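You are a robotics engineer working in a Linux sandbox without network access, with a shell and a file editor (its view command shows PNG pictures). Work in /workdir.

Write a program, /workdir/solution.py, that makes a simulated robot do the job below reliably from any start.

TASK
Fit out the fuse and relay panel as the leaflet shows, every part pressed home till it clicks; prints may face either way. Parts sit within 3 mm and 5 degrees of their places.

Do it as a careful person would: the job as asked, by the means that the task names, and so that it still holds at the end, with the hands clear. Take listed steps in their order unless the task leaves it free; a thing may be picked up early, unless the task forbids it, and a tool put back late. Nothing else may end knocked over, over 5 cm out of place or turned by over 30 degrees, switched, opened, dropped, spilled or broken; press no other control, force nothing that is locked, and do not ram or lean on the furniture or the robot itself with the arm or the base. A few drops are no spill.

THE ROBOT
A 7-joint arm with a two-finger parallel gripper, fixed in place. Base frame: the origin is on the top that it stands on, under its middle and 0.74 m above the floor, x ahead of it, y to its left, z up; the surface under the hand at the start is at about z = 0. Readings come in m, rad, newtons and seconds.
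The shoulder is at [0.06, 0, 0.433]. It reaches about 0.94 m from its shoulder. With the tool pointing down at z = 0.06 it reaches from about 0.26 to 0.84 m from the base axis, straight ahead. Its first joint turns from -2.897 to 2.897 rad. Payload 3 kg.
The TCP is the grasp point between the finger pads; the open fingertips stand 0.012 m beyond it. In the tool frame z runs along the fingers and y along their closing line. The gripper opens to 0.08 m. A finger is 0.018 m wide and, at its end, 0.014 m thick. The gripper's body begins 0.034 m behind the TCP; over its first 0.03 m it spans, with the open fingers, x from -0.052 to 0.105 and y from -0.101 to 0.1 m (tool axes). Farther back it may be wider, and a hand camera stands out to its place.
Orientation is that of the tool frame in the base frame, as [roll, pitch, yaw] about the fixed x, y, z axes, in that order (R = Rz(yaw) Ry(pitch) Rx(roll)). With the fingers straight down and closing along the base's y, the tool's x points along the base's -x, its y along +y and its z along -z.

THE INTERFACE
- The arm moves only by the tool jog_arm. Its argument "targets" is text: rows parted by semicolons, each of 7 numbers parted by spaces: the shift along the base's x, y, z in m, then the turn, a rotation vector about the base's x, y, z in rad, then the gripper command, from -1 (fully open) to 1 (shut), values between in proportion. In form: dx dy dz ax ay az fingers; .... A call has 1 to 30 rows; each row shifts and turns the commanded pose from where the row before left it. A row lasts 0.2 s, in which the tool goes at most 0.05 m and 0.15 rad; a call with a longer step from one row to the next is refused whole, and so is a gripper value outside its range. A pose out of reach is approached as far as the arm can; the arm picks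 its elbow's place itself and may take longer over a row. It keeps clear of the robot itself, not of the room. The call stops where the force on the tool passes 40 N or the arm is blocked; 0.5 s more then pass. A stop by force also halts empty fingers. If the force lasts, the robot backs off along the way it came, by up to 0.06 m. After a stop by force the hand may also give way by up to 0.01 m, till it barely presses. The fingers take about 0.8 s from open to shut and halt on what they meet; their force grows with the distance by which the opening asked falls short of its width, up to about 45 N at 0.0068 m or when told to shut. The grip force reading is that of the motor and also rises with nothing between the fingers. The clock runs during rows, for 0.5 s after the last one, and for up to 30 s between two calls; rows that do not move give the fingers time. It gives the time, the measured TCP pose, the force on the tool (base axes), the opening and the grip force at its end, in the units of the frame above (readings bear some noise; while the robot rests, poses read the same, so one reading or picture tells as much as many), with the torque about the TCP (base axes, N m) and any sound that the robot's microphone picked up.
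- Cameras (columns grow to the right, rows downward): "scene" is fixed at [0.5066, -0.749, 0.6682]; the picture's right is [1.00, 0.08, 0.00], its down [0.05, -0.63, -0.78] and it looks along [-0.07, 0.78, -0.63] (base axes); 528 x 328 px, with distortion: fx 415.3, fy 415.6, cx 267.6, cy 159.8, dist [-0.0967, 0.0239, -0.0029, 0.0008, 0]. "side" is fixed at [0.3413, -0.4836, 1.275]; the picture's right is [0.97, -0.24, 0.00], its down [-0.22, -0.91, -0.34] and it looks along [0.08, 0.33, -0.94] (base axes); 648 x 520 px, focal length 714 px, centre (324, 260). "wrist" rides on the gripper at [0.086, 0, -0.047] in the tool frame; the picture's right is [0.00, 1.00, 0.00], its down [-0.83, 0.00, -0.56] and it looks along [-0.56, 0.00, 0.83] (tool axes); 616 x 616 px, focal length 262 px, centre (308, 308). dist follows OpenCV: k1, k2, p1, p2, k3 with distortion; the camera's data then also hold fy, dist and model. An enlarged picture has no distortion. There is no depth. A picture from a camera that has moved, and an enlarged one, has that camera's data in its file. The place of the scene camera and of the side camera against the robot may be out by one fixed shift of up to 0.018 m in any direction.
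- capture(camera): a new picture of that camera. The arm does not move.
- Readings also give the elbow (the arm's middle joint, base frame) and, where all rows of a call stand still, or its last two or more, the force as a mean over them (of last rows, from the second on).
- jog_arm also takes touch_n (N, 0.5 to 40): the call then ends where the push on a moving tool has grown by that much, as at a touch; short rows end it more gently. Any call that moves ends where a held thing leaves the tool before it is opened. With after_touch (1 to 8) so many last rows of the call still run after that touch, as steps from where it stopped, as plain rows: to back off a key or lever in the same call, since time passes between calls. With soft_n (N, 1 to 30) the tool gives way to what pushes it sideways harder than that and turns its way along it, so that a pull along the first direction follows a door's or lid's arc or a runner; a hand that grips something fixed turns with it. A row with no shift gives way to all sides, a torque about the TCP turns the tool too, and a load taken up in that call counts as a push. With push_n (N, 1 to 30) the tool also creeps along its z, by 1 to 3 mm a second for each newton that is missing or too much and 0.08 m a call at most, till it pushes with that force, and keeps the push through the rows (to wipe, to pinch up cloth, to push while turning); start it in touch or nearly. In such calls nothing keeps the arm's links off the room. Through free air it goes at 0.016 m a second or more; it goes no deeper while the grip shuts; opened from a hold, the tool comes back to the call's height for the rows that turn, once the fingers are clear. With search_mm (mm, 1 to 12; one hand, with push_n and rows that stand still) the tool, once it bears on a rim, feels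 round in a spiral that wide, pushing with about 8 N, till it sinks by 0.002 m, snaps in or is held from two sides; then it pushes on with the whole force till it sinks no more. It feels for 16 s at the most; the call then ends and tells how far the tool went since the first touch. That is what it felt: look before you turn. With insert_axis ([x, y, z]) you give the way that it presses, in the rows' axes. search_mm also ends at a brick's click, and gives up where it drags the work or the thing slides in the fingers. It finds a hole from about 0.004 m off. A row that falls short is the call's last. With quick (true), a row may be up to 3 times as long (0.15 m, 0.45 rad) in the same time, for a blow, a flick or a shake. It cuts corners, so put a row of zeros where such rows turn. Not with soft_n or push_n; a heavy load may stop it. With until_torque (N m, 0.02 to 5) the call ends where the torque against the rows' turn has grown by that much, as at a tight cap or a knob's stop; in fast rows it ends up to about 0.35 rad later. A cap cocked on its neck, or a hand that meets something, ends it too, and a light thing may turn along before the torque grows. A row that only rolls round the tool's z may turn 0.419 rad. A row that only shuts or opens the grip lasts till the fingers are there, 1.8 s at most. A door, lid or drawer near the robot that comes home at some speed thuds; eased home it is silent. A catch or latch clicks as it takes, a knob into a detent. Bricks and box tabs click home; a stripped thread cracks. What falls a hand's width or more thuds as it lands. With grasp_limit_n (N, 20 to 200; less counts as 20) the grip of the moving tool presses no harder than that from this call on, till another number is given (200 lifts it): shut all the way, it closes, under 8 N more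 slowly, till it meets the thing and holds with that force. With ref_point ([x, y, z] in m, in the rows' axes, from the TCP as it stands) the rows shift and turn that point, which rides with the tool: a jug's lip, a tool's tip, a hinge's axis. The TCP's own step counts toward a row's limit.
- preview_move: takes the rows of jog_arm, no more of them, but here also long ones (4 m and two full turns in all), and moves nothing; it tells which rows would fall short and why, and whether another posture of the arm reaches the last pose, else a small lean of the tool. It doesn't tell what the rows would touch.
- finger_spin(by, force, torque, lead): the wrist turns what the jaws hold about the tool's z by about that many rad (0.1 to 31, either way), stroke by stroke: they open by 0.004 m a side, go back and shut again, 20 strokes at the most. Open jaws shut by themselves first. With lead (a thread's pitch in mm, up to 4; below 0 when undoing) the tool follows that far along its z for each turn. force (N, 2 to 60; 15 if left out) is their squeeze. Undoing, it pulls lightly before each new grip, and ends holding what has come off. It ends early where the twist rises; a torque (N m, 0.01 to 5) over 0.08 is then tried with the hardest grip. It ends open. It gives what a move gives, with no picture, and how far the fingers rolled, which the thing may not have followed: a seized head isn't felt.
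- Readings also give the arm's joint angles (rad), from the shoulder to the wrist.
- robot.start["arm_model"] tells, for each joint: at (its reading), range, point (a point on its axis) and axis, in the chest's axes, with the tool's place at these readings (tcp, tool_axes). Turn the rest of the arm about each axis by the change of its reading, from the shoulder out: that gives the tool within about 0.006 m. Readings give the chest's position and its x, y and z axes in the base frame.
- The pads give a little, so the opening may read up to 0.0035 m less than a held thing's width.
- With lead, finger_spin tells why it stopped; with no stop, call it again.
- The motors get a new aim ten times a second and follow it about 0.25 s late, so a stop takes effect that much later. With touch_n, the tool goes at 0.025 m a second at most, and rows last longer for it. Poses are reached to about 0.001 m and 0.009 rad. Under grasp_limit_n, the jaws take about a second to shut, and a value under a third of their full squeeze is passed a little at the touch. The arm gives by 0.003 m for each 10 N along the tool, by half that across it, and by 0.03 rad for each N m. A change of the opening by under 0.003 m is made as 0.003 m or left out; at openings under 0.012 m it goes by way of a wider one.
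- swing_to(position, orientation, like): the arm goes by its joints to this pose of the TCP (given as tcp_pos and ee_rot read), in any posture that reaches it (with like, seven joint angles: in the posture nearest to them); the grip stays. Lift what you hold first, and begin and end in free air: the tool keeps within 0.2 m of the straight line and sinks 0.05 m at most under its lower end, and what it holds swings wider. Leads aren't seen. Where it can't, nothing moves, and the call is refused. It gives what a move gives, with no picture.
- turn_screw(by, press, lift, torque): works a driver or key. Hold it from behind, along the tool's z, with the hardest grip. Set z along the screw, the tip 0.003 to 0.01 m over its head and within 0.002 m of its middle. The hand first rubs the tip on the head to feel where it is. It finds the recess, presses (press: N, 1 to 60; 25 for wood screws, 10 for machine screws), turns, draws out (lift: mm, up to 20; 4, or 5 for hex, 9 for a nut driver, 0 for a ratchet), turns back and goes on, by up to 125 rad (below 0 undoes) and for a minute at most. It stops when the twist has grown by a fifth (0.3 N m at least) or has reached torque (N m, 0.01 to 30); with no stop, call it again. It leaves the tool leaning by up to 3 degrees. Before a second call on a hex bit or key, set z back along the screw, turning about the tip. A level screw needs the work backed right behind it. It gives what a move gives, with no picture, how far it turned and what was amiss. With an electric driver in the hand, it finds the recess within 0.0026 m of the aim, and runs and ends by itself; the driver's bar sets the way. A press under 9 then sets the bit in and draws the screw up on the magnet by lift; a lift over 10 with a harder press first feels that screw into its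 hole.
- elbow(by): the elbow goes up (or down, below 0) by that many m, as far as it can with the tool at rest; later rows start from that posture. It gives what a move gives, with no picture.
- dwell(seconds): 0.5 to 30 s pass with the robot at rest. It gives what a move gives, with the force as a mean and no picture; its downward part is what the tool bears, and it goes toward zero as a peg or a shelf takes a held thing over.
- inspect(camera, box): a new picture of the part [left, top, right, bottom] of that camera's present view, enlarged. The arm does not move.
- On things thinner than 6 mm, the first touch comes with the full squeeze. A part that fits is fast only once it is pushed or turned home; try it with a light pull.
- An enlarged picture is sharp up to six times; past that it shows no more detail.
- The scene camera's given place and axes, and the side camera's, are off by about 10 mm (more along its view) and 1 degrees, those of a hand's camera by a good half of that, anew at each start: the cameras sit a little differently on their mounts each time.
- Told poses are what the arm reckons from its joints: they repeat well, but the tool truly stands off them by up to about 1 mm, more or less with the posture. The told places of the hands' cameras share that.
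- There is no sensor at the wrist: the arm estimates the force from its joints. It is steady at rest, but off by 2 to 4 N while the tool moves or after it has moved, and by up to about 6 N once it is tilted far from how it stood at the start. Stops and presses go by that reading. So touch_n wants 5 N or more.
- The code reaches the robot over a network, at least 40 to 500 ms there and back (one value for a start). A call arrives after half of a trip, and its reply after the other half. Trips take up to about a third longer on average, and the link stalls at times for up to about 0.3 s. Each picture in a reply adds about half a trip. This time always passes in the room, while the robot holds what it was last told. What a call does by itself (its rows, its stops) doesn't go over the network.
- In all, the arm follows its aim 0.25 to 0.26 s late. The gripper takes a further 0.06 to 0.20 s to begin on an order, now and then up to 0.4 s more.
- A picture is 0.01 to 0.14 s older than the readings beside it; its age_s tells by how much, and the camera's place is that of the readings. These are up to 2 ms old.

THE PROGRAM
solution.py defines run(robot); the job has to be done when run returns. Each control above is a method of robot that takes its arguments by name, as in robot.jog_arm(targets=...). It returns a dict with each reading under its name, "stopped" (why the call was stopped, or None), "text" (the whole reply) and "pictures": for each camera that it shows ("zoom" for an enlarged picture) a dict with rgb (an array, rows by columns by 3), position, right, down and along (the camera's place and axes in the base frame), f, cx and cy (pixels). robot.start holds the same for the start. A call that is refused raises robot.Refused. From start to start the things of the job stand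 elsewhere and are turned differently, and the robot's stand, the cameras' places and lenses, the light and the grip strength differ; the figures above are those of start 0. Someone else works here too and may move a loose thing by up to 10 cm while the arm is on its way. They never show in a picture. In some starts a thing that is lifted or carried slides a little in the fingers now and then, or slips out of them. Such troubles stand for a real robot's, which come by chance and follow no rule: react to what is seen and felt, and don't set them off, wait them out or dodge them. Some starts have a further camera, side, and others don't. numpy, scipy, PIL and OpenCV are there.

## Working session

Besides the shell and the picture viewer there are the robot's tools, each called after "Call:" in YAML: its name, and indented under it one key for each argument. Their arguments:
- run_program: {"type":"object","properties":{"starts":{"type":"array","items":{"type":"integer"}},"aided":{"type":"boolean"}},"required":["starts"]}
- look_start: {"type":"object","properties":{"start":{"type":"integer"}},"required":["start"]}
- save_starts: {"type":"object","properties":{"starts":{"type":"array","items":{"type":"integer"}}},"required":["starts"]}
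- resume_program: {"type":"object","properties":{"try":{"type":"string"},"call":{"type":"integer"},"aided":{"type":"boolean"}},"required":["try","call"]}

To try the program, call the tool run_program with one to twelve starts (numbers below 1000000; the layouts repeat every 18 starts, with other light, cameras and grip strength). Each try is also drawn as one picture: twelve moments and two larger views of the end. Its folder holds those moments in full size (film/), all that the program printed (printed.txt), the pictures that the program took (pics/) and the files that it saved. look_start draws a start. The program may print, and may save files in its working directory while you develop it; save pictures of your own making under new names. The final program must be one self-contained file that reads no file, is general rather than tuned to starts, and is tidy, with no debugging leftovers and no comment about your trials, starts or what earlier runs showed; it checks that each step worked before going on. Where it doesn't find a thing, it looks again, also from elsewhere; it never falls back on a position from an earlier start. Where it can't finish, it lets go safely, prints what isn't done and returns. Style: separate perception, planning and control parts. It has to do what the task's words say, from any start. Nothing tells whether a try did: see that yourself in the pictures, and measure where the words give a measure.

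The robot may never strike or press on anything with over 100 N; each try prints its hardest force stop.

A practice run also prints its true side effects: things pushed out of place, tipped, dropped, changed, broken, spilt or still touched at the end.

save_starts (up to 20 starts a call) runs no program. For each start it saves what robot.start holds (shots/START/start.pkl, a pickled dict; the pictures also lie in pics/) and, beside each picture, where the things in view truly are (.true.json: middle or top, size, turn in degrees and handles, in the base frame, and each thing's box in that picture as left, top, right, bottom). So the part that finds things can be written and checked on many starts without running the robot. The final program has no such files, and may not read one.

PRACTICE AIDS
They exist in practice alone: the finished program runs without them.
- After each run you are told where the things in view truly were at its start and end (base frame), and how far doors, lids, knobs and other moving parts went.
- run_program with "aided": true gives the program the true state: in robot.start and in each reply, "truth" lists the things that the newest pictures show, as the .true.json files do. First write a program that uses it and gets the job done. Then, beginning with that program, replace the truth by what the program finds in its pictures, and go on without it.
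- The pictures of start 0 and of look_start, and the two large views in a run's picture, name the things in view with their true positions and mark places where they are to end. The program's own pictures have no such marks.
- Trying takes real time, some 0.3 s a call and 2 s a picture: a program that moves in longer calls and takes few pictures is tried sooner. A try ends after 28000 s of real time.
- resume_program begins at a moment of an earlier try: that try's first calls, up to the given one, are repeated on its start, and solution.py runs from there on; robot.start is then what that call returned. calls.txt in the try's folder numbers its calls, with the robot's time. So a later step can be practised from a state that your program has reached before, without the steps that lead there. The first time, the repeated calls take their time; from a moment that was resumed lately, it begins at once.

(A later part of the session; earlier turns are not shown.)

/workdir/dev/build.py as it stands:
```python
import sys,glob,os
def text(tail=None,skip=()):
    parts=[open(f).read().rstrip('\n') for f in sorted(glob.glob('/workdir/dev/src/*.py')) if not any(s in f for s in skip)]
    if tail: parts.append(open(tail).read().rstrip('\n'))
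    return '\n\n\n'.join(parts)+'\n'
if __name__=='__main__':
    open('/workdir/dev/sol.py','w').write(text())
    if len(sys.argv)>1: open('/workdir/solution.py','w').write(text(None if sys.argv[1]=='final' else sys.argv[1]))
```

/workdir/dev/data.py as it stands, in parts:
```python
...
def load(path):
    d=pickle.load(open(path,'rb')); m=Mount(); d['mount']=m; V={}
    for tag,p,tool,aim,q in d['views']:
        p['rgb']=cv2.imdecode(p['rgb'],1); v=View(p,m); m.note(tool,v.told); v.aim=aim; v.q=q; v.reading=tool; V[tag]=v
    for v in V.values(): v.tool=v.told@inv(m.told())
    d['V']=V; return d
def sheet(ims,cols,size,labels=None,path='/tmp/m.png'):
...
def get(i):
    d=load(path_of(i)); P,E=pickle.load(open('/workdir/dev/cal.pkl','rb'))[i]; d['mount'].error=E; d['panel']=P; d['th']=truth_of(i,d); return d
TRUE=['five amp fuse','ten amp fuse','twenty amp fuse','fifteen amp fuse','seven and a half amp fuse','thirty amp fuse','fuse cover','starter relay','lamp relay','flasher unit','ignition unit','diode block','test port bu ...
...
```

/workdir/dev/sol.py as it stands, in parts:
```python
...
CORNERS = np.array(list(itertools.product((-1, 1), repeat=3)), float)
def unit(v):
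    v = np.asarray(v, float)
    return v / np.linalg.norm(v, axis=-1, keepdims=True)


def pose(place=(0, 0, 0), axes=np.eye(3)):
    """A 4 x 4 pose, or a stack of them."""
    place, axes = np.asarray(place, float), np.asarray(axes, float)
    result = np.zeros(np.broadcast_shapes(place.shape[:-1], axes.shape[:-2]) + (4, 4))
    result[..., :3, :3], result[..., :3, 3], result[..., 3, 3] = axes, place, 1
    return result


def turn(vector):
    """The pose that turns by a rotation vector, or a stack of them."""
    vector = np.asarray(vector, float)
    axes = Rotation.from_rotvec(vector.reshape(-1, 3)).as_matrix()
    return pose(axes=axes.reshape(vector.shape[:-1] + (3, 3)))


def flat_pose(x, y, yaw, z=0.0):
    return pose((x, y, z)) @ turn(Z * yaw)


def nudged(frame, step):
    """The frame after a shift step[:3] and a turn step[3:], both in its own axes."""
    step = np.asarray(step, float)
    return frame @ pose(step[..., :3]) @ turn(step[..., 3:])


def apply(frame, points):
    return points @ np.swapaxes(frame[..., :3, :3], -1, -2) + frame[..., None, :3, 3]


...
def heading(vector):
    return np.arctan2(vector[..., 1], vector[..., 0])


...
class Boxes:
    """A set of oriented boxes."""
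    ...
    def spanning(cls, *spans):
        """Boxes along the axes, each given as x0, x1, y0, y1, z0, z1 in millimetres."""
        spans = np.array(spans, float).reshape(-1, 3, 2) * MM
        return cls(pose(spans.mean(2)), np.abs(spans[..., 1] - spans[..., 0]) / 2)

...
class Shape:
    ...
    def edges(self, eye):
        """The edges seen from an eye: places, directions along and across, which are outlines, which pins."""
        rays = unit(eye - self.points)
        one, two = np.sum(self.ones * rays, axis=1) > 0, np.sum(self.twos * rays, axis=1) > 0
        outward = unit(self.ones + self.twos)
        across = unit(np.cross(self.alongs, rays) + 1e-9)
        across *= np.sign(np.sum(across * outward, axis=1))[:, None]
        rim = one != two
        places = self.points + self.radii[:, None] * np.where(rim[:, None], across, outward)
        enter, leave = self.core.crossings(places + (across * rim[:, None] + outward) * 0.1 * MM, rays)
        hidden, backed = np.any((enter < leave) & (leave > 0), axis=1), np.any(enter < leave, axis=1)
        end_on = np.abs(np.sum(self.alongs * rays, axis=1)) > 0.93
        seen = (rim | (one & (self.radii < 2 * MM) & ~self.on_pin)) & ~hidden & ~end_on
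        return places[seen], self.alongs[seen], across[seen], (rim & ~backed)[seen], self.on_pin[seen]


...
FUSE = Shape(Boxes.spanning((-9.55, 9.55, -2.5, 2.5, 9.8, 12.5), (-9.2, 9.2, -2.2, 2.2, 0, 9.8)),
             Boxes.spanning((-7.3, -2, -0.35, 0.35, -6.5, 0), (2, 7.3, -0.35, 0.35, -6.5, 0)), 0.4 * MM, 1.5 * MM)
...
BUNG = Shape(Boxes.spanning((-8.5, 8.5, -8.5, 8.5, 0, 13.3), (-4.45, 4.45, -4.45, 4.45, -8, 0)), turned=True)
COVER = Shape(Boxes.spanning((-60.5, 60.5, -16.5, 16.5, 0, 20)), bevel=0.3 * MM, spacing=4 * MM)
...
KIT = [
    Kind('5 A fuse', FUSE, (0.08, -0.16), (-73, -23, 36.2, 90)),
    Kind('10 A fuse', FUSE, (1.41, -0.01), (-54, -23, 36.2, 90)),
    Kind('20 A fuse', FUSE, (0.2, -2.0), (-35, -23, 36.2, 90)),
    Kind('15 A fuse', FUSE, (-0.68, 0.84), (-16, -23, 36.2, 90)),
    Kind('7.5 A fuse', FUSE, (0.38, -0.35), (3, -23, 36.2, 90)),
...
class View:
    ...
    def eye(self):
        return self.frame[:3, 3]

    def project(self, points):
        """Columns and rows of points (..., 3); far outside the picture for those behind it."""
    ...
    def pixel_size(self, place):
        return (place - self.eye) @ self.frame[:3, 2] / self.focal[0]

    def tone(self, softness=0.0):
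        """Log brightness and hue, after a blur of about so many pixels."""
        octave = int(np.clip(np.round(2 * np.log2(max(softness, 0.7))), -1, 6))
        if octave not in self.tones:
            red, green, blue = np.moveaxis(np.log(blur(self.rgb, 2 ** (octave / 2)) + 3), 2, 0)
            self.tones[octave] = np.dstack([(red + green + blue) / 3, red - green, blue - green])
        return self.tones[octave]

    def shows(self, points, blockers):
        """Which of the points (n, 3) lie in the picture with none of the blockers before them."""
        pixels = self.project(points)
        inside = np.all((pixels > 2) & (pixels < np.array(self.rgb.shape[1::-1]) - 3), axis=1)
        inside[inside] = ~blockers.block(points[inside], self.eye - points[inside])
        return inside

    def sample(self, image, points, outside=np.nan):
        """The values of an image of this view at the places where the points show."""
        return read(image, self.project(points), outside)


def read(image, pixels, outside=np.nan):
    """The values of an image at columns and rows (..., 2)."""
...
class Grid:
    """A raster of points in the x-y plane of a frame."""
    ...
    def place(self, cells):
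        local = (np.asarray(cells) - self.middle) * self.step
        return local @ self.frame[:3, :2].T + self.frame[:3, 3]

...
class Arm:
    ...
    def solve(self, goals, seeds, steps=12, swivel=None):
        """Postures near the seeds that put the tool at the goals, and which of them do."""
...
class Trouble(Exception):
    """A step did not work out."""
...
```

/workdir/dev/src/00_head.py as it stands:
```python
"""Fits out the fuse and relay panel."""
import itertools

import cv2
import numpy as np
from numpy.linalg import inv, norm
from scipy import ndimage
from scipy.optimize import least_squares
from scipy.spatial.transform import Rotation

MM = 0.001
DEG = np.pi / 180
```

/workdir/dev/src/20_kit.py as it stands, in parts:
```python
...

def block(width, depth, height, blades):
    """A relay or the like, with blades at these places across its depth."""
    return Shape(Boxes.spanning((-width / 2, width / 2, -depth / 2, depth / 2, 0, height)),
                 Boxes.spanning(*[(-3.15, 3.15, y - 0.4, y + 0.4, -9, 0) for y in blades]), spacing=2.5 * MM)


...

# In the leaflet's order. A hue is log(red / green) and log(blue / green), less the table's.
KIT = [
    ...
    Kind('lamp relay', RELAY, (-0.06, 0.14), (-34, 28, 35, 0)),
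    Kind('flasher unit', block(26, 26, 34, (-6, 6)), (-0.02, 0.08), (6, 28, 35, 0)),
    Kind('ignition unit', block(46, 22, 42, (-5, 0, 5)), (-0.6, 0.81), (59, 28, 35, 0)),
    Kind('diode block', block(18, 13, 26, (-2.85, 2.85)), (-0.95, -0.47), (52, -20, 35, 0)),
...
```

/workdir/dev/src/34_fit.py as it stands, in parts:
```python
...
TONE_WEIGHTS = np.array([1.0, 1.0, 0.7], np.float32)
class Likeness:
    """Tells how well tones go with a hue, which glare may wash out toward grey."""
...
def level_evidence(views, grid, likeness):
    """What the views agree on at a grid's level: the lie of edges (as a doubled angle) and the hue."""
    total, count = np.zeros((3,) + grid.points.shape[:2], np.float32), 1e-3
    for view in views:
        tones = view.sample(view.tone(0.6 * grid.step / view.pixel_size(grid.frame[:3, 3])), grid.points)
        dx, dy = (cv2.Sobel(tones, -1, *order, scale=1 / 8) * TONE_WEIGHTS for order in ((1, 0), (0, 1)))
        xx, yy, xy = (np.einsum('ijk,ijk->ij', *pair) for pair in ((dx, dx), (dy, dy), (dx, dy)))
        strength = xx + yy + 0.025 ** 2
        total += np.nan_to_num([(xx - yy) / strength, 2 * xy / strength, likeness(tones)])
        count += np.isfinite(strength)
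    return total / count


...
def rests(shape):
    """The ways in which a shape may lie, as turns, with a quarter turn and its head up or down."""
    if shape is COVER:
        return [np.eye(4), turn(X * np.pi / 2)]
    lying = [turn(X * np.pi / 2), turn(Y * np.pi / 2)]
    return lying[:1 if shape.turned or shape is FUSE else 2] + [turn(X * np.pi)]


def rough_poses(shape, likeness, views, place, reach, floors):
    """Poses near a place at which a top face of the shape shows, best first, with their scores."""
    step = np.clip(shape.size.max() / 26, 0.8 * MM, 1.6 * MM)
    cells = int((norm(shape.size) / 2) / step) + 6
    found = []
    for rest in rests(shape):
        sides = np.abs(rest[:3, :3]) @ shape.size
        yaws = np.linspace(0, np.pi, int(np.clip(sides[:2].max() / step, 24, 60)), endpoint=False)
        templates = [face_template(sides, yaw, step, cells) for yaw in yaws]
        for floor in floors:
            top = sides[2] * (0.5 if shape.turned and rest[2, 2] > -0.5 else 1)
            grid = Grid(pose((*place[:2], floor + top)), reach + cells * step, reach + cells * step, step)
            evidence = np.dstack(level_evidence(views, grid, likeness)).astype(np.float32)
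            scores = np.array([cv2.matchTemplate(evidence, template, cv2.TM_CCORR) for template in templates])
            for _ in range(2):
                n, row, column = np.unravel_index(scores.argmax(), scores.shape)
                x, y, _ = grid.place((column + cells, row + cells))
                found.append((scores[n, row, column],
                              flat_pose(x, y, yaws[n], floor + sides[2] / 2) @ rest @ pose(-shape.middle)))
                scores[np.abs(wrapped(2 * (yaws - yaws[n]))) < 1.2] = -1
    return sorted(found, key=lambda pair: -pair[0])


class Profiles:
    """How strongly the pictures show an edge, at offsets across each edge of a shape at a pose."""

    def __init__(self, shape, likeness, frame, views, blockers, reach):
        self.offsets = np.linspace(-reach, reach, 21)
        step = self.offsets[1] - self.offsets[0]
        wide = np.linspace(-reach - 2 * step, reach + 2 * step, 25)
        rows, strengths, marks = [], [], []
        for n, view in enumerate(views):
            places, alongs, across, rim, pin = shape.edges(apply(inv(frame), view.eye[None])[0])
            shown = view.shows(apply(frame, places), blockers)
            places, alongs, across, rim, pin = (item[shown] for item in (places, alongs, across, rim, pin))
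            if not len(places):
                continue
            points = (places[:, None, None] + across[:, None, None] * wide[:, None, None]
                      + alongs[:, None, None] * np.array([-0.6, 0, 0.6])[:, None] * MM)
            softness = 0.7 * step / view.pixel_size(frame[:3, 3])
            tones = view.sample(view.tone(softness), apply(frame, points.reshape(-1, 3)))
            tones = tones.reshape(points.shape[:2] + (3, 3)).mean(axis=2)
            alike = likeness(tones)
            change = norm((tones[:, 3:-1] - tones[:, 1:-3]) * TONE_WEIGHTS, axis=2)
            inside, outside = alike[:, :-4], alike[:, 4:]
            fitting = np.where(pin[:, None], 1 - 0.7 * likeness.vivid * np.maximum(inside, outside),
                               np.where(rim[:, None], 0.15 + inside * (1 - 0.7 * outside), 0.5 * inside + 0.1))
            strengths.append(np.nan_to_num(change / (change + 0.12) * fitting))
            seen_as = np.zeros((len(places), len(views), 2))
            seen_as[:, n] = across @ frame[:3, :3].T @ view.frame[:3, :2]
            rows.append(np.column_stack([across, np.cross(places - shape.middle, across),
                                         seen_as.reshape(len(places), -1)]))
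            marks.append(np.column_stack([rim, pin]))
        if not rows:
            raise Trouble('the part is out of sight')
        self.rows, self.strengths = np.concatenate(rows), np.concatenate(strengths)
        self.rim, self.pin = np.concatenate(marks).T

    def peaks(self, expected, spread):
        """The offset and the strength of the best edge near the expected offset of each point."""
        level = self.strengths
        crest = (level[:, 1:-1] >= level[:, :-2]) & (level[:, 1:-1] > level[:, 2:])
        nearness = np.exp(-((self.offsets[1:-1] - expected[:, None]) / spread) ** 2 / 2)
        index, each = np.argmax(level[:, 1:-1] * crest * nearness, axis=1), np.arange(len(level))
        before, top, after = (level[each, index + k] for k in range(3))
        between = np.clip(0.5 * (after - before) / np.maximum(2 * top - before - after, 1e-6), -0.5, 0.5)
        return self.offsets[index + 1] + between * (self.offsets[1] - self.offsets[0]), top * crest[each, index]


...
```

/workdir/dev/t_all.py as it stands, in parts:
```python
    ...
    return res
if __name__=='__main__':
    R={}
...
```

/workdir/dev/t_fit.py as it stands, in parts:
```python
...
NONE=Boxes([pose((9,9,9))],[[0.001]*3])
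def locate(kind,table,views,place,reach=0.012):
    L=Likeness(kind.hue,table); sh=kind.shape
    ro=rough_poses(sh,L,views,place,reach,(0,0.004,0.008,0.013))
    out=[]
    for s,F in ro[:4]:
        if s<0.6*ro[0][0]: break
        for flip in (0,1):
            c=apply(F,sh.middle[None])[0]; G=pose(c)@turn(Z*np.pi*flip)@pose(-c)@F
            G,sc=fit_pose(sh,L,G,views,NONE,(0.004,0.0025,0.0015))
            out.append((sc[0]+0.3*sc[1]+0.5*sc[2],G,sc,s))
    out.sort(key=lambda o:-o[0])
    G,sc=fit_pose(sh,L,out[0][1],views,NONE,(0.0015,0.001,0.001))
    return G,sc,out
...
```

View /tmp/m.png

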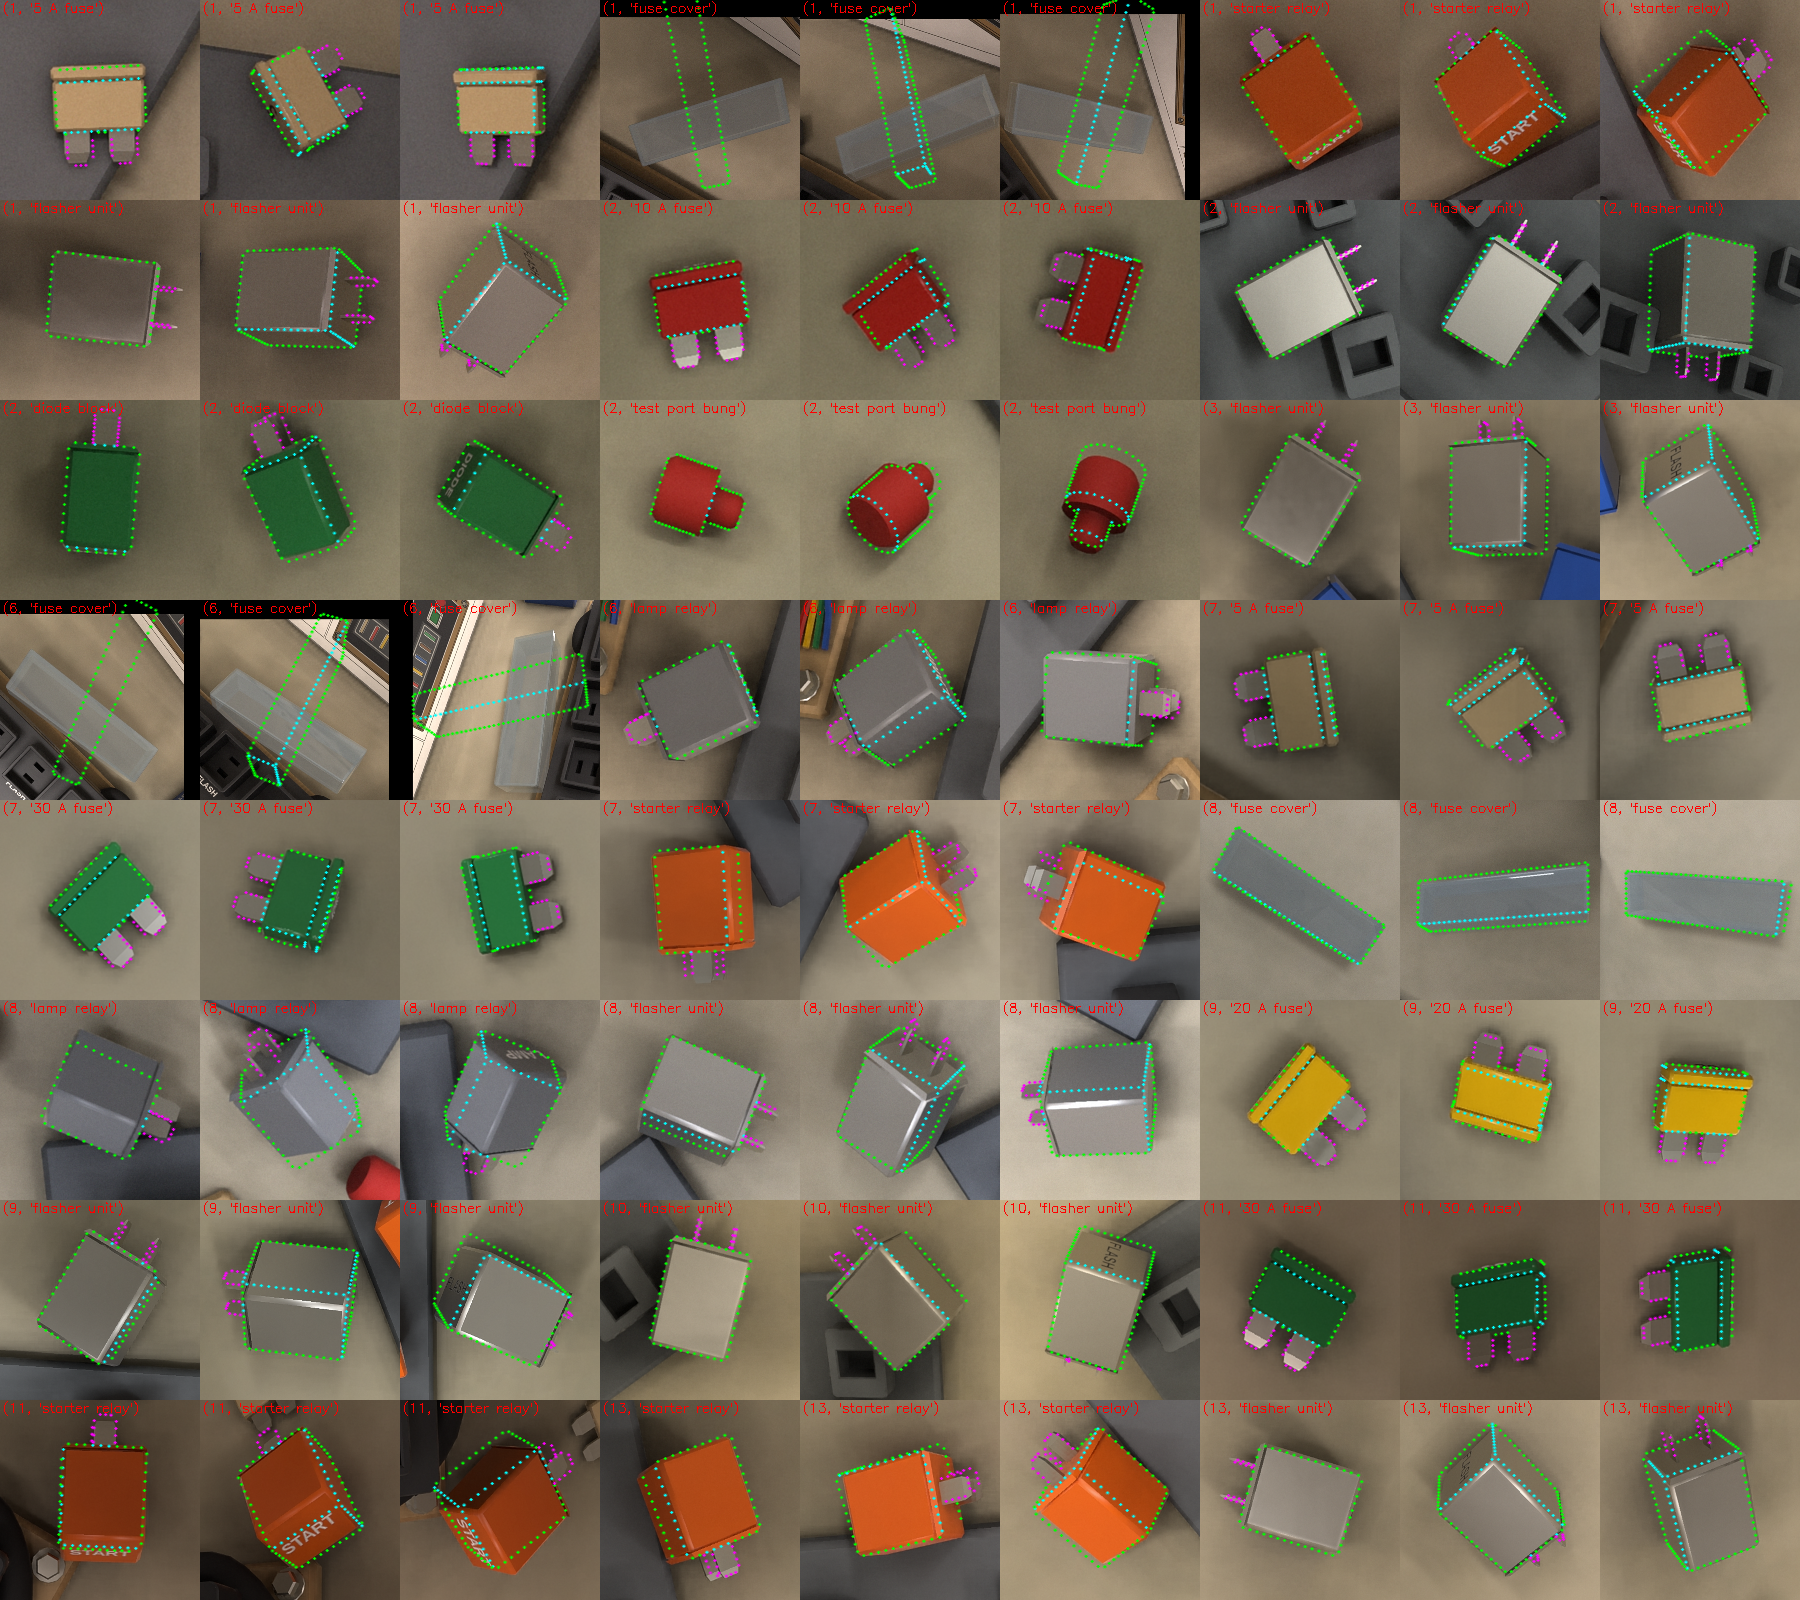

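```bash
cd /workdir/dev; cat > t_avg.py <<'E'
from data import *
R=pickle.load(open('fits.pkl','rb')); acc={}
for i in range(18):
    d=get(i); V=d['V']
    for kind,n in zip(KIT,TRUE):
        r=R[i,kind.name]; G=r['G']; sh=kind.shape
        if sh is COVER or n+'/0' not in V or r['true']['tilt'] not in (87,90) or r['true']['foot_top_z'][0]>0.001: continue
        up=np.abs(G[2,:3]); face=int(up.argmax())
        if up.max()<0.99: continue
        v=V[n+'/0']; c=apply(G,sh.middle[None])[0]
        if unit(v.eye-c)[2]<0.99: continue
        top=d['panel'][2,3]+(sh.size[face]/2 if sh is BUNG else sh.size[face])-(0.0003 if sh is FUSE else 0.0005)
        ctop=c+G[:3,face]*np.sign(G[2,face])*(0 if sh is BUNG else sh.size[face]/2)
        ctop=v.eye+(ctop-v.eye)*(top-v.eye[2])/(ctop[2]-v.eye[2])
        F=flat_pose(*ctop[:2],heading(G[:3,2]),top); half=0.015 if sh in (FUSE,BUNG) else 0.03
        g=Grid(F,half,half,half/300); im=v.sample(v.rgb,g.points); im=im/np.nanmedian(im[:30].mean(2))*130
        key=('fuse' if sh is FUSE else kind.name,face)
        if sh is FUSE and kind.name not in('20 A fuse','10 A fuse'): continue
        acc.setdefault(key,[]).append(im)
ims=[];lab=[]
for k,a in acc.items():
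    im=np.nanmean(a,0); half=15 if k[0] in('fuse','test port bung') else 30; s=300/half
    im=np.clip(im*1.1,0,255).astype(np.uint8)
    for m in range(-half,half+1):
        p=int(round(300+m*s)); L=14 if m%5==0 else 6
        cv2.line(im,(p,300-L//2),(p,300+L//2),(0,0,0),1); cv2.line(im,(300-L//2,p),(300+L//2,p),(0,0,0),1)
    ims.append(im); lab.append(f'{k} n={len(a)}')
print(lab); sheet(ims,3,601,lab)
E
python3 t_avg.py
```

```text
["('fuse', 1) n=31", "('starter relay', 1) n=8", "('flasher unit', 0) n=14", "('diode block', 1) n=15", "('test port bung', 1) n=16", "('lamp relay', 1) n=14", "('ignition unit', 1) n=11", "('starter relay', 0) n=1", "('ignition unit', 0) n=1"]/workdir/dev/t_avg.py:22: RuntimeWarning: Mean of empty slice
  im=np.nanmean(a,0); half=15 if k[0] in('fuse','test port bung') else 30; s=300/half
/workdir/dev/t_avg.py:23: RuntimeWarning: invalid value encountered in cast
  im=np.clip(im*1.1,0,255).astype(np.uint8)
```

View /tmp/m.png

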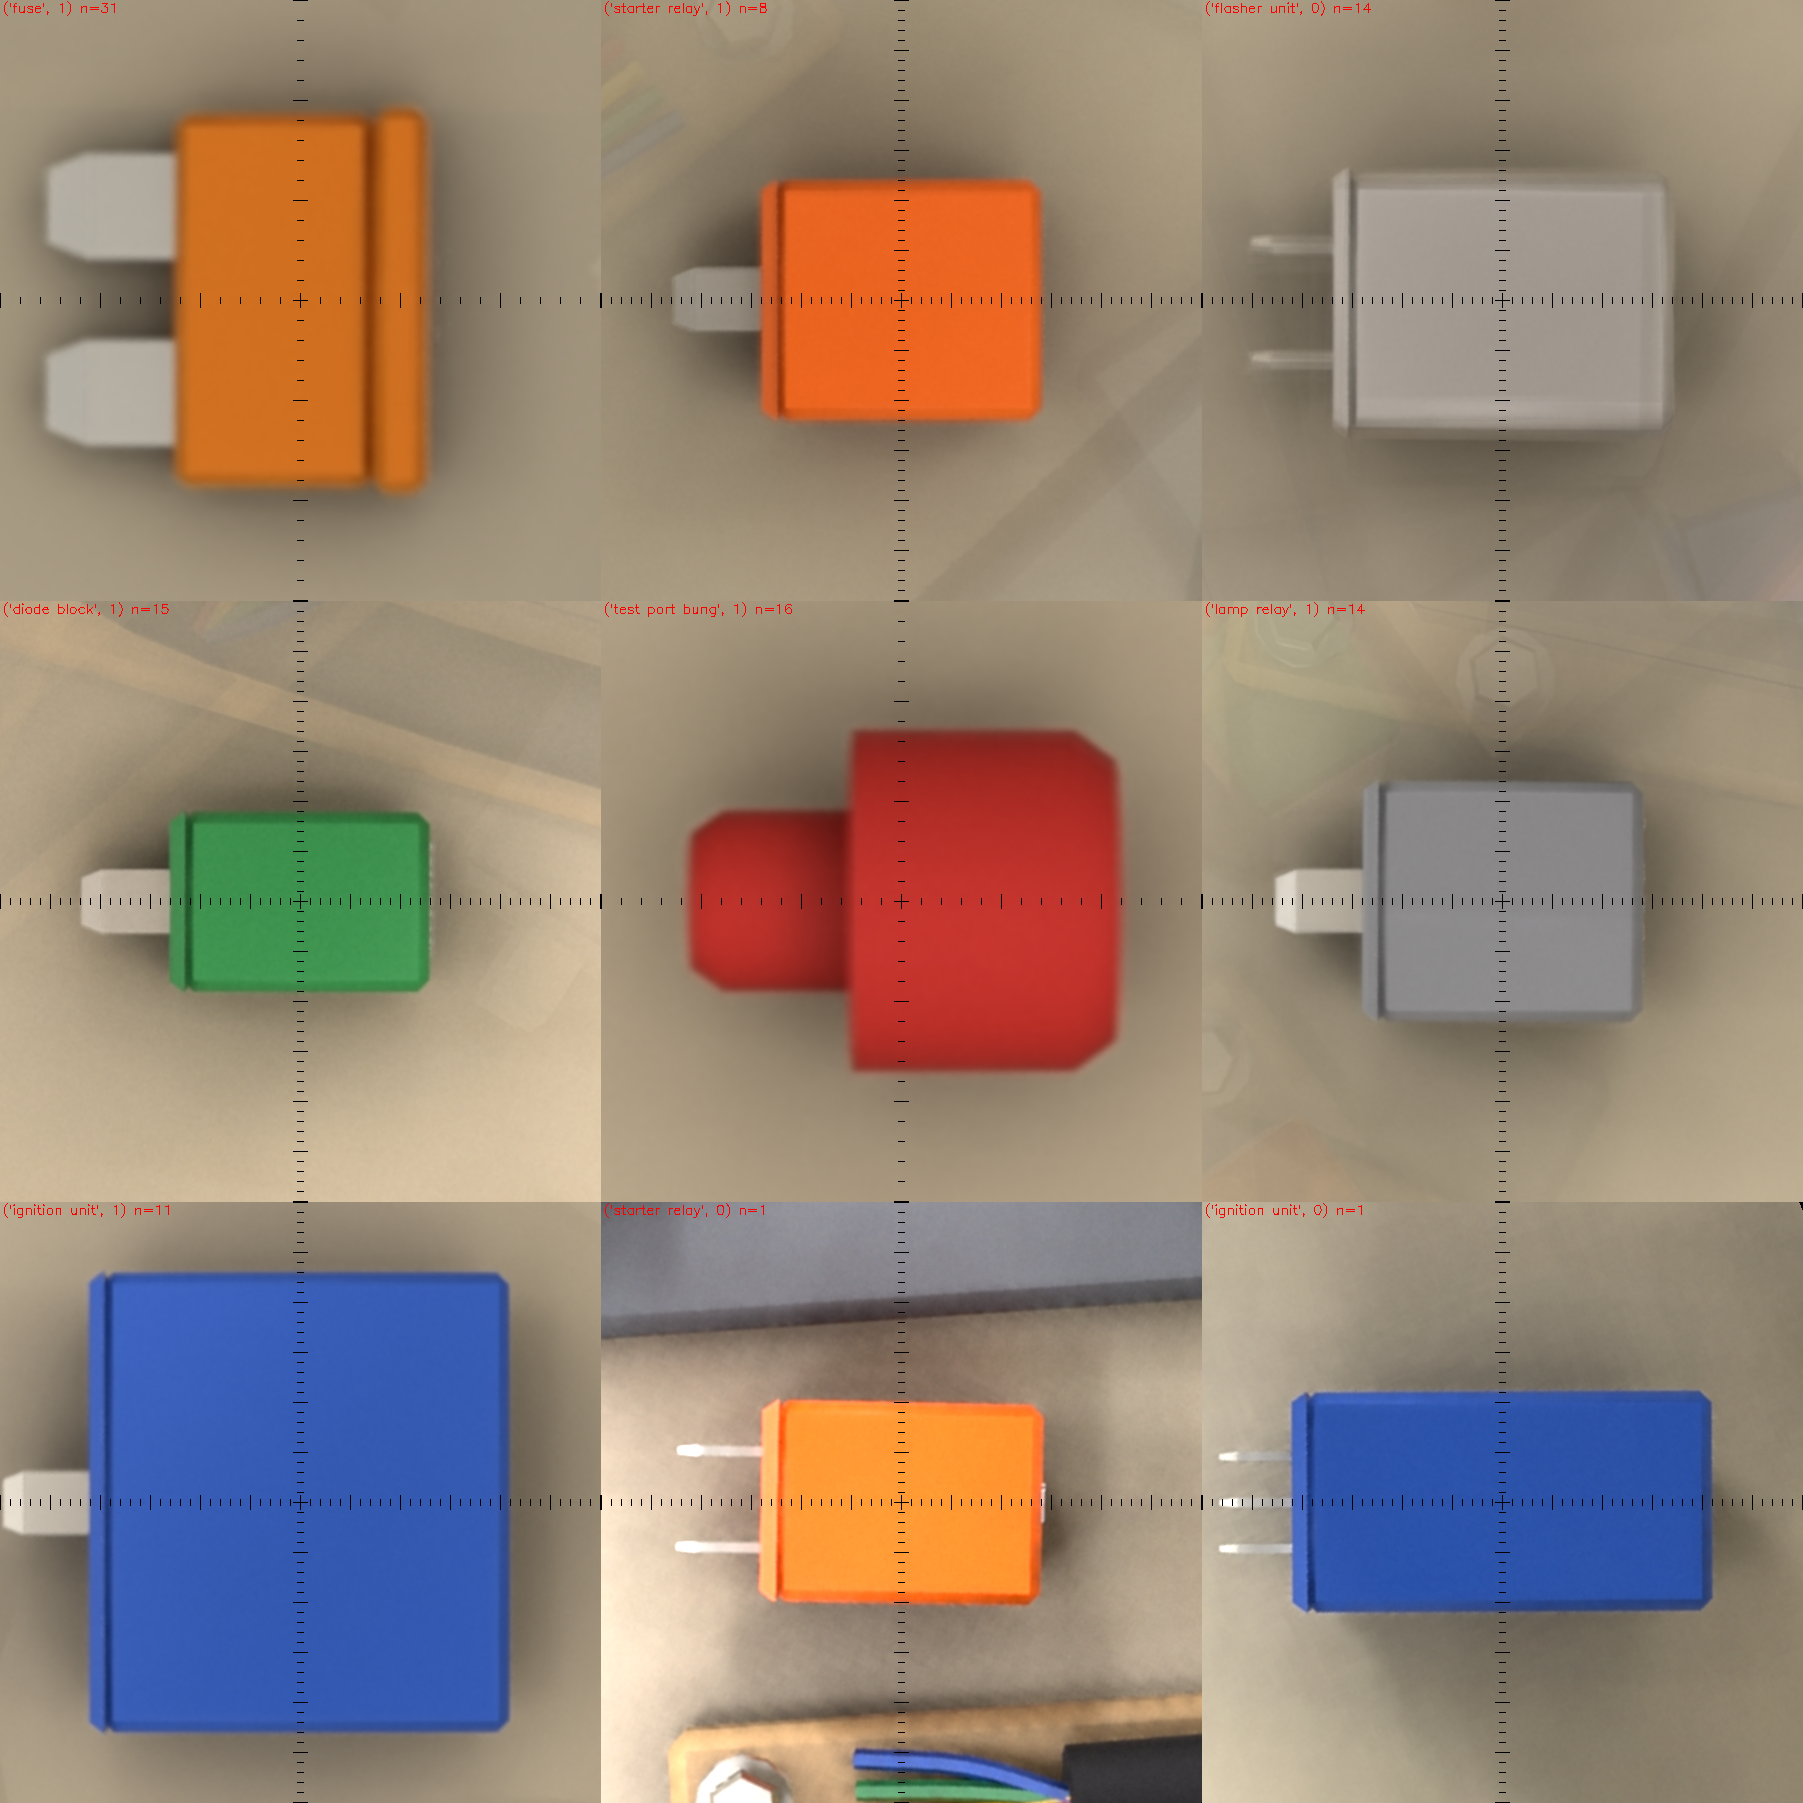

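```bash
cd /workdir/dev; sed -i 's/^from scipy.optimize import least_squares/from scipy.optimize import least_squares\nfrom scipy.spatial import ConvexHull/' src/00_head.py
cat > src/15_shape.py <<'E'
class Shape:
    """A thing made of convex pieces, each given by its corners, and points along their edges."""

    def __init__(self, body, pins=(), spacing=2 * MM):
        pieces = [*body, *pins]
        hulls = [ConvexHull(corners) for corners in pieces]
        self.planes = [np.unique(hull.equations.round(7), axis=0) for hull in hulls]
        self.solid = Boxes.spanning(*[np.transpose([hull.min_bound, hull.max_bound]) / MM for hull in hulls])
        self.body, self.corners = self.solid[:len(body)], np.concatenate(pieces)
        low, high = np.concatenate(body).min(axis=0), np.concatenate(body).max(axis=0)
        self.size, self.middle = high - low, (low + high) / 2
        rows = [(*row, n >= len(body)) for n, hull in enumerate(hulls) for row in edge_points(hull, spacing)]
        points, _, ones, twos, _ = map(np.array, zip(*rows))
        probes = points + unit(ones + twos) * 0.15 * MM
        free = np.all([np.any(probes @ planes[:, :3].T + planes[:, 3] > 0, axis=1) for planes in self.planes], axis=0)
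        self.points, self.alongs, self.ones, self.twos, self.on_pin = (np.array(item)[free] for item in zip(*rows))
        self.sharp = (np.sum(self.ones * self.twos, axis=1) < 0.9) & ~self.on_pin

    def edges(self, eye):
        """The edges seen from an eye: places, directions along and across, which are outlines, which pins."""
        rays = unit(eye - self.points)
        one, two = np.sum(self.ones * rays, axis=1) > 0, np.sum(self.twos * rays, axis=1) > 0
        seen = np.flatnonzero(((one != two) | (one & self.sharp)) & (np.abs(np.sum(self.alongs * rays, axis=1)) < 0.93))
        rays, places, alongs = rays[seen], self.points[seen], self.alongs[seen]
        outward, across = unit(self.ones + self.twos)[seen], unit(np.cross(alongs, rays))
        across *= np.sign(np.sum(across * outward, axis=1))[:, None]
        rim = (one != two)[seen]
        probes = places + (across * rim[:, None] + outward) * 0.1 * MM
        bare = np.ones(len(seen), bool)
        for planes in self.planes:
            slope = rays @ planes[:, :3].T + 1e-12
            reach = -(probes @ planes[:, :3].T + planes[:, 3]) / slope
            enter, leave = np.where(slope < 0, reach, -1).max(axis=1), np.where(slope > 0, reach, 1).min(axis=1)
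            rim &= enter > leave
            bare &= (enter > leave) | (leave < 0)
        return places[bare], alongs[bare], across[bare], rim[bare], self.on_pin[seen][bare]


def edge_points(hull, spacing):
    """Points on a hull's edges, each with the edge's direction and the normals of its two faces."""
    normals = hull.equations[:, :3]
    for face, corner in np.ndindex(len(normals), 3):
        other = hull.neighbors[face, corner]
        if face < other and normals[face] @ normals[other] < 0.999:
            a, b = hull.points[np.delete(hull.simplices[face], corner)]
            count = int(norm(b - a) / spacing + 0.3)
            for n in range(count):
                yield a + (b - a) * (n + 0.5) / count, unit(b - a), normals[face], normals[other]


def cuboid(width, depth, low, high, x=0.0, y=0.0):
    """Corners, from sizes in millimetres."""
    return (CORNERS * [width, depth, high - low] / 2 + [x, y, (low + high) / 2]) * MM


def bevelled(width, depth, low, high, bevel):
    return np.concatenate([cuboid(width, depth - 2 * bevel, low + bevel, high - bevel),
                           cuboid(width - 2 * bevel, depth, low + bevel, high - bevel),
                           cuboid(width - 2 * bevel, depth - 2 * bevel, low, high)])


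def blade(width, length, x, y):
    return np.concatenate([cuboid(width, 0.7, 2 - length, 0, x, y), cuboid(width - 1.7, 0.7, -length, 0, x, y)])


def turned(*rings):
    """Corners of a round piece, from the radius and the height of each ring in millimetres."""
    angles = np.arange(24) * np.pi / 12
    return np.array([(r * np.cos(a), r * np.sin(a), z) for r, z in rings for a in angles]) * MM
E
python3 - <<'E'
s=open('src/20_kit.py').read()
a=s.index('def block('); b=s.index("# In the leaflet's order")
s=s[:a]+'''def block(width, depth, height, blades, bevel=1.0):
    """A relay or the like, with blades at these places across its depth."""
    return Shape([bevelled(width, depth, 0, height, bevel)], [blade(6.3, 9, 0, y) for y in blades], 2.5 * MM)


FUSE = Shape([bevelled(19.1, 5, 9.7, 12.5, 0.5), bevelled(18.4, 4.2, 0, 10.2, 0.5)],
             [blade(5.3, 6.5, x, 0) for x in (-4.65, 4.65)], 1.6 * MM)
RELAY = block(24, 20, 28, (-4.8, 4.8))
BUNG = Shape([turned((8.5, 0), (8.5, 11.1), (7, 13.3)), turned((4.5, 0), (4.5, -6.5), (3.3, -8))], (), 1.5 * MM)
COVER = Shape([cuboid(121, 33, 0, 20)], (), 4 * MM)

'''+s[b:]
s=s.replace("block(26, 26, 34, (-6, 6))","block(26, 26, 34, (-5.8, 5.8), 1.5)").replace("(-5, 0, 5)","(-4.6, 0, 4.6)")
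open('src/20_kit.py','w').write(s)
s=open('src/34_fit.py').read()
s=s.replace("shape.turned or shape is FUSE","shape in (BUNG, FUSE)").replace("shape.turned and","shape is BUNG and")
s=s.replace("return [np.eye(4), turn(X * np.pi / 2)]","return [np.eye(4)]")
a=s.index('class Profiles')
s=s[:a]+'''class Profiles:
    """How strongly the pictures show an edge, at offsets across each edge of a shape at a pose."""

    def __init__(self, shape, likeness, frame, views, blockers, reach):
        self.reach, self.step = reach, reach / 12
        wide = np.arange(-15, 16) * self.step
        rows, strengths, marks = [], [], []
        for n, view in enumerate(views):
            edges = shape.edges(apply(inv(frame), view.eye[None])[0])
            shown = view.shows(apply(frame, edges[0]), blockers)
            if not shown.any():
                continue
            places, alongs, across, rim, pin = (item[shown] for item in edges)
            pixels, right, ahead = view.project(apply(frame, places + np.array([0 * across, across, alongs]) * MM))
            pixels = (pixels[:, None, None] + (right - pixels)[:, None, None] * wide[:, None] / MM
                      + (ahead - pixels)[:, None, None] * np.array([-0.6, 0, 0.6])[:, None, None])
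            image = view.tone(0.6 * self.step / view.pixel_size(frame[:3, 3]))
            tones = read(image, pixels).mean(axis=1)
            alike = likeness(tones)
            change = norm((tones[:, 4:-2] - tones[:, 2:-4]) * TONE_WEIGHTS, axis=2)
            inside, outside = alike[:, :-6], alike[:, 6:]
            fitting = np.where(pin[:, None], 1 - 0.8 * likeness.vivid * np.maximum(inside, outside),
                               np.where(rim[:, None], 0.15 + 0.85 * inside * (1 - 0.8 * likeness.vivid * outside),
                                        0.1 + 0.5 * np.minimum(inside, outside)))
            strengths.append(np.nan_to_num(change / (change + 0.1) * fitting))
            seen_as = np.zeros((len(places), len(views), 2))
            seen_as[:, n] = across @ frame[:3, :3].T @ view.frame[:3, :2]
            rows.append(np.column_stack([across, np.cross(places - shape.middle, across),
                                         seen_as.reshape(len(places), -1)]))
            marks.append(np.column_stack([rim, pin]))
        if not rows:
            raise Trouble('the part is out of sight')
        self.rows, self.strengths = np.concatenate(rows), np.concatenate(strengths)
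        self.rim, self.pin = np.concatenate(marks).T

    def search(self, spreads):
        """The small move of the shape that puts most of its edges on strong ones, by sampling."""
        chance = np.random.default_rng(0)
        mean, root = np.zeros(6), np.diag(spreads)
        starts = np.arange(len(self.rows)) * 25
        for _ in range(6):
            moves = mean + chance.normal(size=(150, 6)) @ root.T
            cells = np.clip(moves @ self.rows[:, :6].T / self.step + 12.5, 0, 24).astype(int)
            scores = self.strengths.ravel()[cells + starts].mean(axis=1) - 0.001 * np.sum((moves / spreads) ** 2, axis=1)
            best = moves[np.argsort(scores)[-20:]]
            mean, root = best.mean(axis=0), np.linalg.cholesky(np.cov(best.T) + 0.15 * root @ root.T)
        return mean

    def peaks(self, expected, spread):
        """The offset and the strength of the best edge near the expected offset of each point."""
        level, offsets = self.strengths, np.arange(-11, 12) * self.step
        crest = (level[:, 1:-1] >= level[:, :-2]) & (level[:, 1:-1] > level[:, 2:])
        nearness = np.exp(-((offsets - expected[:, None]) / spread) ** 2 / 2)
        index, each = np.argmax(level[:, 1:-1] * crest * nearness, axis=1), np.arange(len(level))
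        before, top, after = (level[each, index + k] for k in range(3))
        between = np.clip(0.5 * (after - before) / np.maximum(2 * top - before - after, 1e-6), -0.5, 0.5)
        return offsets[index] + between * self.step, top * crest[each, index]

    def polish(self, give):
        """The small move that puts the edges on their nearest peaks, and how well each then lies.

        Each camera may be a little off its place.
        """
        move = np.zeros(self.rows.shape[1])
        prior = np.diag(np.array([*give, *[0.3 * MM] * (len(move) - 6)]) ** -2.0)
        for spread in np.array([0.4, 0.3, 0.25, 0.2]) * self.reach:
            offsets, strengths = self.peaks(self.rows @ move, spread)
            support = strengths / (1 + ((offsets - self.rows @ move) / spread) ** 2) ** 2
            weights = support / (0.4 * self.reach) ** 2
            move = np.linalg.solve(self.rows.T @ (self.rows * weights[:, None]) + prior,
                                   self.rows.T @ (weights * offsets))
        return move[:6], support


def moved(shape, frame, move):
    """A shape's pose after a small move about its middle, in its own axes."""
    return nudged(frame @ pose(shape.middle), move) @ pose(-shape.middle)


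def fit_pose(shape, likeness, frame, views, blockers, reaches, give=(5 * MM,) * 3 + (0.3,) * 3):
    """The pose near a given one at which the shape's edges lie on those of the pictures, and a score.

    give tells how far the pose may be out along and about each of the shape's axes.
    """
    levers = np.array([1, 1, 1, *(norm(shape.size * (1 - np.eye(3)), axis=1) / 2)])
    for reach in reaches:
        profiles = Profiles(shape, likeness, frame, views, blockers, reach)
        if reach > 1.5 * MM:
            move = profiles.search(np.minimum(0.35 * reach / levers, give))
            support = profiles.peaks(profiles.rows[:, :6] @ move, 0.15 * reach)
            support = support[1] / (1 + ((support[0] - profiles.rows[:, :6] @ move) / (0.15 * reach)) ** 2) ** 2
        else:
            move, support = profiles.polish(give)
        frame = moved(shape, frame, move)
    return frame, [np.sum(support * among) / max(among.sum(), 1) for among in
                   (profiles.rim & ~profiles.pin, ~profiles.rim & ~profiles.pin, profiles.pin)]
'''
s=s.replace('''        dx, dy = (cv2.Sobel''','''        tones[~np.isfinite(tones).all(axis=2)] = np.nan
        dx, dy = (cv2.Sobel''').replace('''        tones[~np.isfinite(tones).all(axis=2)] = np.nan
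''','')
s=s.replace("        total += np.nan_to_num([(xx - yy) / strength, 2 * xy / strength, likeness(tones)])","        total += np.nan_to_num([(xx - yy) / strength, 2 * xy / strength, likeness(tones) + 0 * strength])")
s=s.replace("    return total / count\n","    return total / np.maximum(count, 1)\n").replace("np.float32), 1e-3","np.float32), 0")
open('src/34_fit.py','w').write(s)
s=open('t_fit.py').read()
a=s.index('def locate'); b=s.index("if __name__")
s=s[:a]+'''def total(sc): return sc[0]+0.7*sc[1]+0.5*sc[2]
def about(c,v): return pose(c)@turn(v)@pose(-c)
def locate(kind,table,views,place,reach=0.012):
    L=Likeness(kind.hue,table); sh=kind.shape
    ro=rough_poses(sh,L,views,place,reach,(0,0.004,0.008,0.013))
    seeds=[]
    for s,F in ro:
        c=apply(F,sh.middle[None])[0]
        if s>0.7*ro[0][0] and not any(abs(F[2,:3]@G[2,:3])>0.9 and abs(F[:3,2]@G[:3,2])>0.9 and abs(F[:3,0]@G[:3,0])>0.9 for G in seeds): seeds.append(F)
    out=[]
    def go(G,reaches):
        G,sc=fit_pose(sh,L,G,views,NONE,reaches); out.append((total(sc),G,sc,ro[0][0]))
    for F in seeds[:4]:
        for flip in (0,1): go(about(apply(F,sh.middle[None])[0],Z*np.pi*flip)@F,(0.005,0.0025))
    out.sort(key=lambda o:-o[0])
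    if sh is not COVER:
      for o in out[:2]:
        F=o[1]; c=apply(F,sh.middle[None])[0]
        for a in heading(F[:3,2])+np.arange(4)*np.pi/2: go(about(c,0.35*np.array([np.cos(a),np.sin(a),0]))@F,(0.005,0.005,0.0025))
    out.sort(key=lambda o:-o[0])
    F=out[0][1]; c=sh.middle
    alts=[F@about(c,v) for v in ([0,0,0],[np.pi,0,0],[0,0,np.pi/2])][:1 if sh is COVER else 3 if abs(sh.size[0]-sh.size[1])<0.0045 and sh is not BUNG else 2]
    out=[]
    for G in alts: go(G,(0.004,0.002,0.0012,0.0012))
    out.sort(key=lambda o:-o[0])
    return out[0][1],out[0][2],out
'''+s[b:]
open('t_fit.py','w').write(s)
E
python3 build.py; time OMP_NUM_THREADS=1 python3 t_all.py
```

```text
234 medians [[0.2, 0.5, 0.1], [0.4, -0.4, -0.1], [0.8, 0.1, 1.0], [0.5, 1.1, -0.3], [0.2, 0.8, -0.4], [0.2, -1.2, -0.3], [0.2, 1.0, 0.1], [-0.1, 0.4, -0.3], [-0.1, -0.3, 0.1], [1.3, 0.3, -1.0], [-0.8, -0.5, 0.6], [0.5, 0.6, 1.1], [0.6, -0.5, 0.1], [-0.4, 1.2, 0.0], [-1.2, -0.6, -0.7], [-0.6, -0.7, 0.3], [0.7, -0.6, 0.2], [-0.2, -0.6, 0.1]]
(2, 'lamp relay') 3 [ 0.   0.  -2.1] 92.9 90 [0.15 0.09 0.27]
(2, 'diode block') 3 [ 0.  -0.2  0.9] 96.0 90 [0.24 0.1  0.26]
(2, 'test port bung') 3 [-0.6 -1.  -3.7] 79.8 90 [0.35 0.08 0.  ]
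(5, 'flasher unit') 3 [ 0.3  0.  -1.6] 85.6 90 [0.1  0.05 0.24]
(8, 'fuse cover') 3 [ 0.4  0.6 -2.3] 3.8 0 [0.15 0.05 0.  ]
(13, 'lamp relay') 3 [ 1.1 -0.5  0. ] 95.0 90 [0.13 0.06 0.27]
(14, '20 A fuse') 3 [ 0.  -0.1  1.4] 91.3 87 [0.32 0.22 0.37]
(15, 'fuse cover') 3 [ 0.4  0.1 -1.1] 4.1 0 [0.2  0.11 0.  ]
real	1m1.705s
user	1m57.230s
sys	0m4.145s
```

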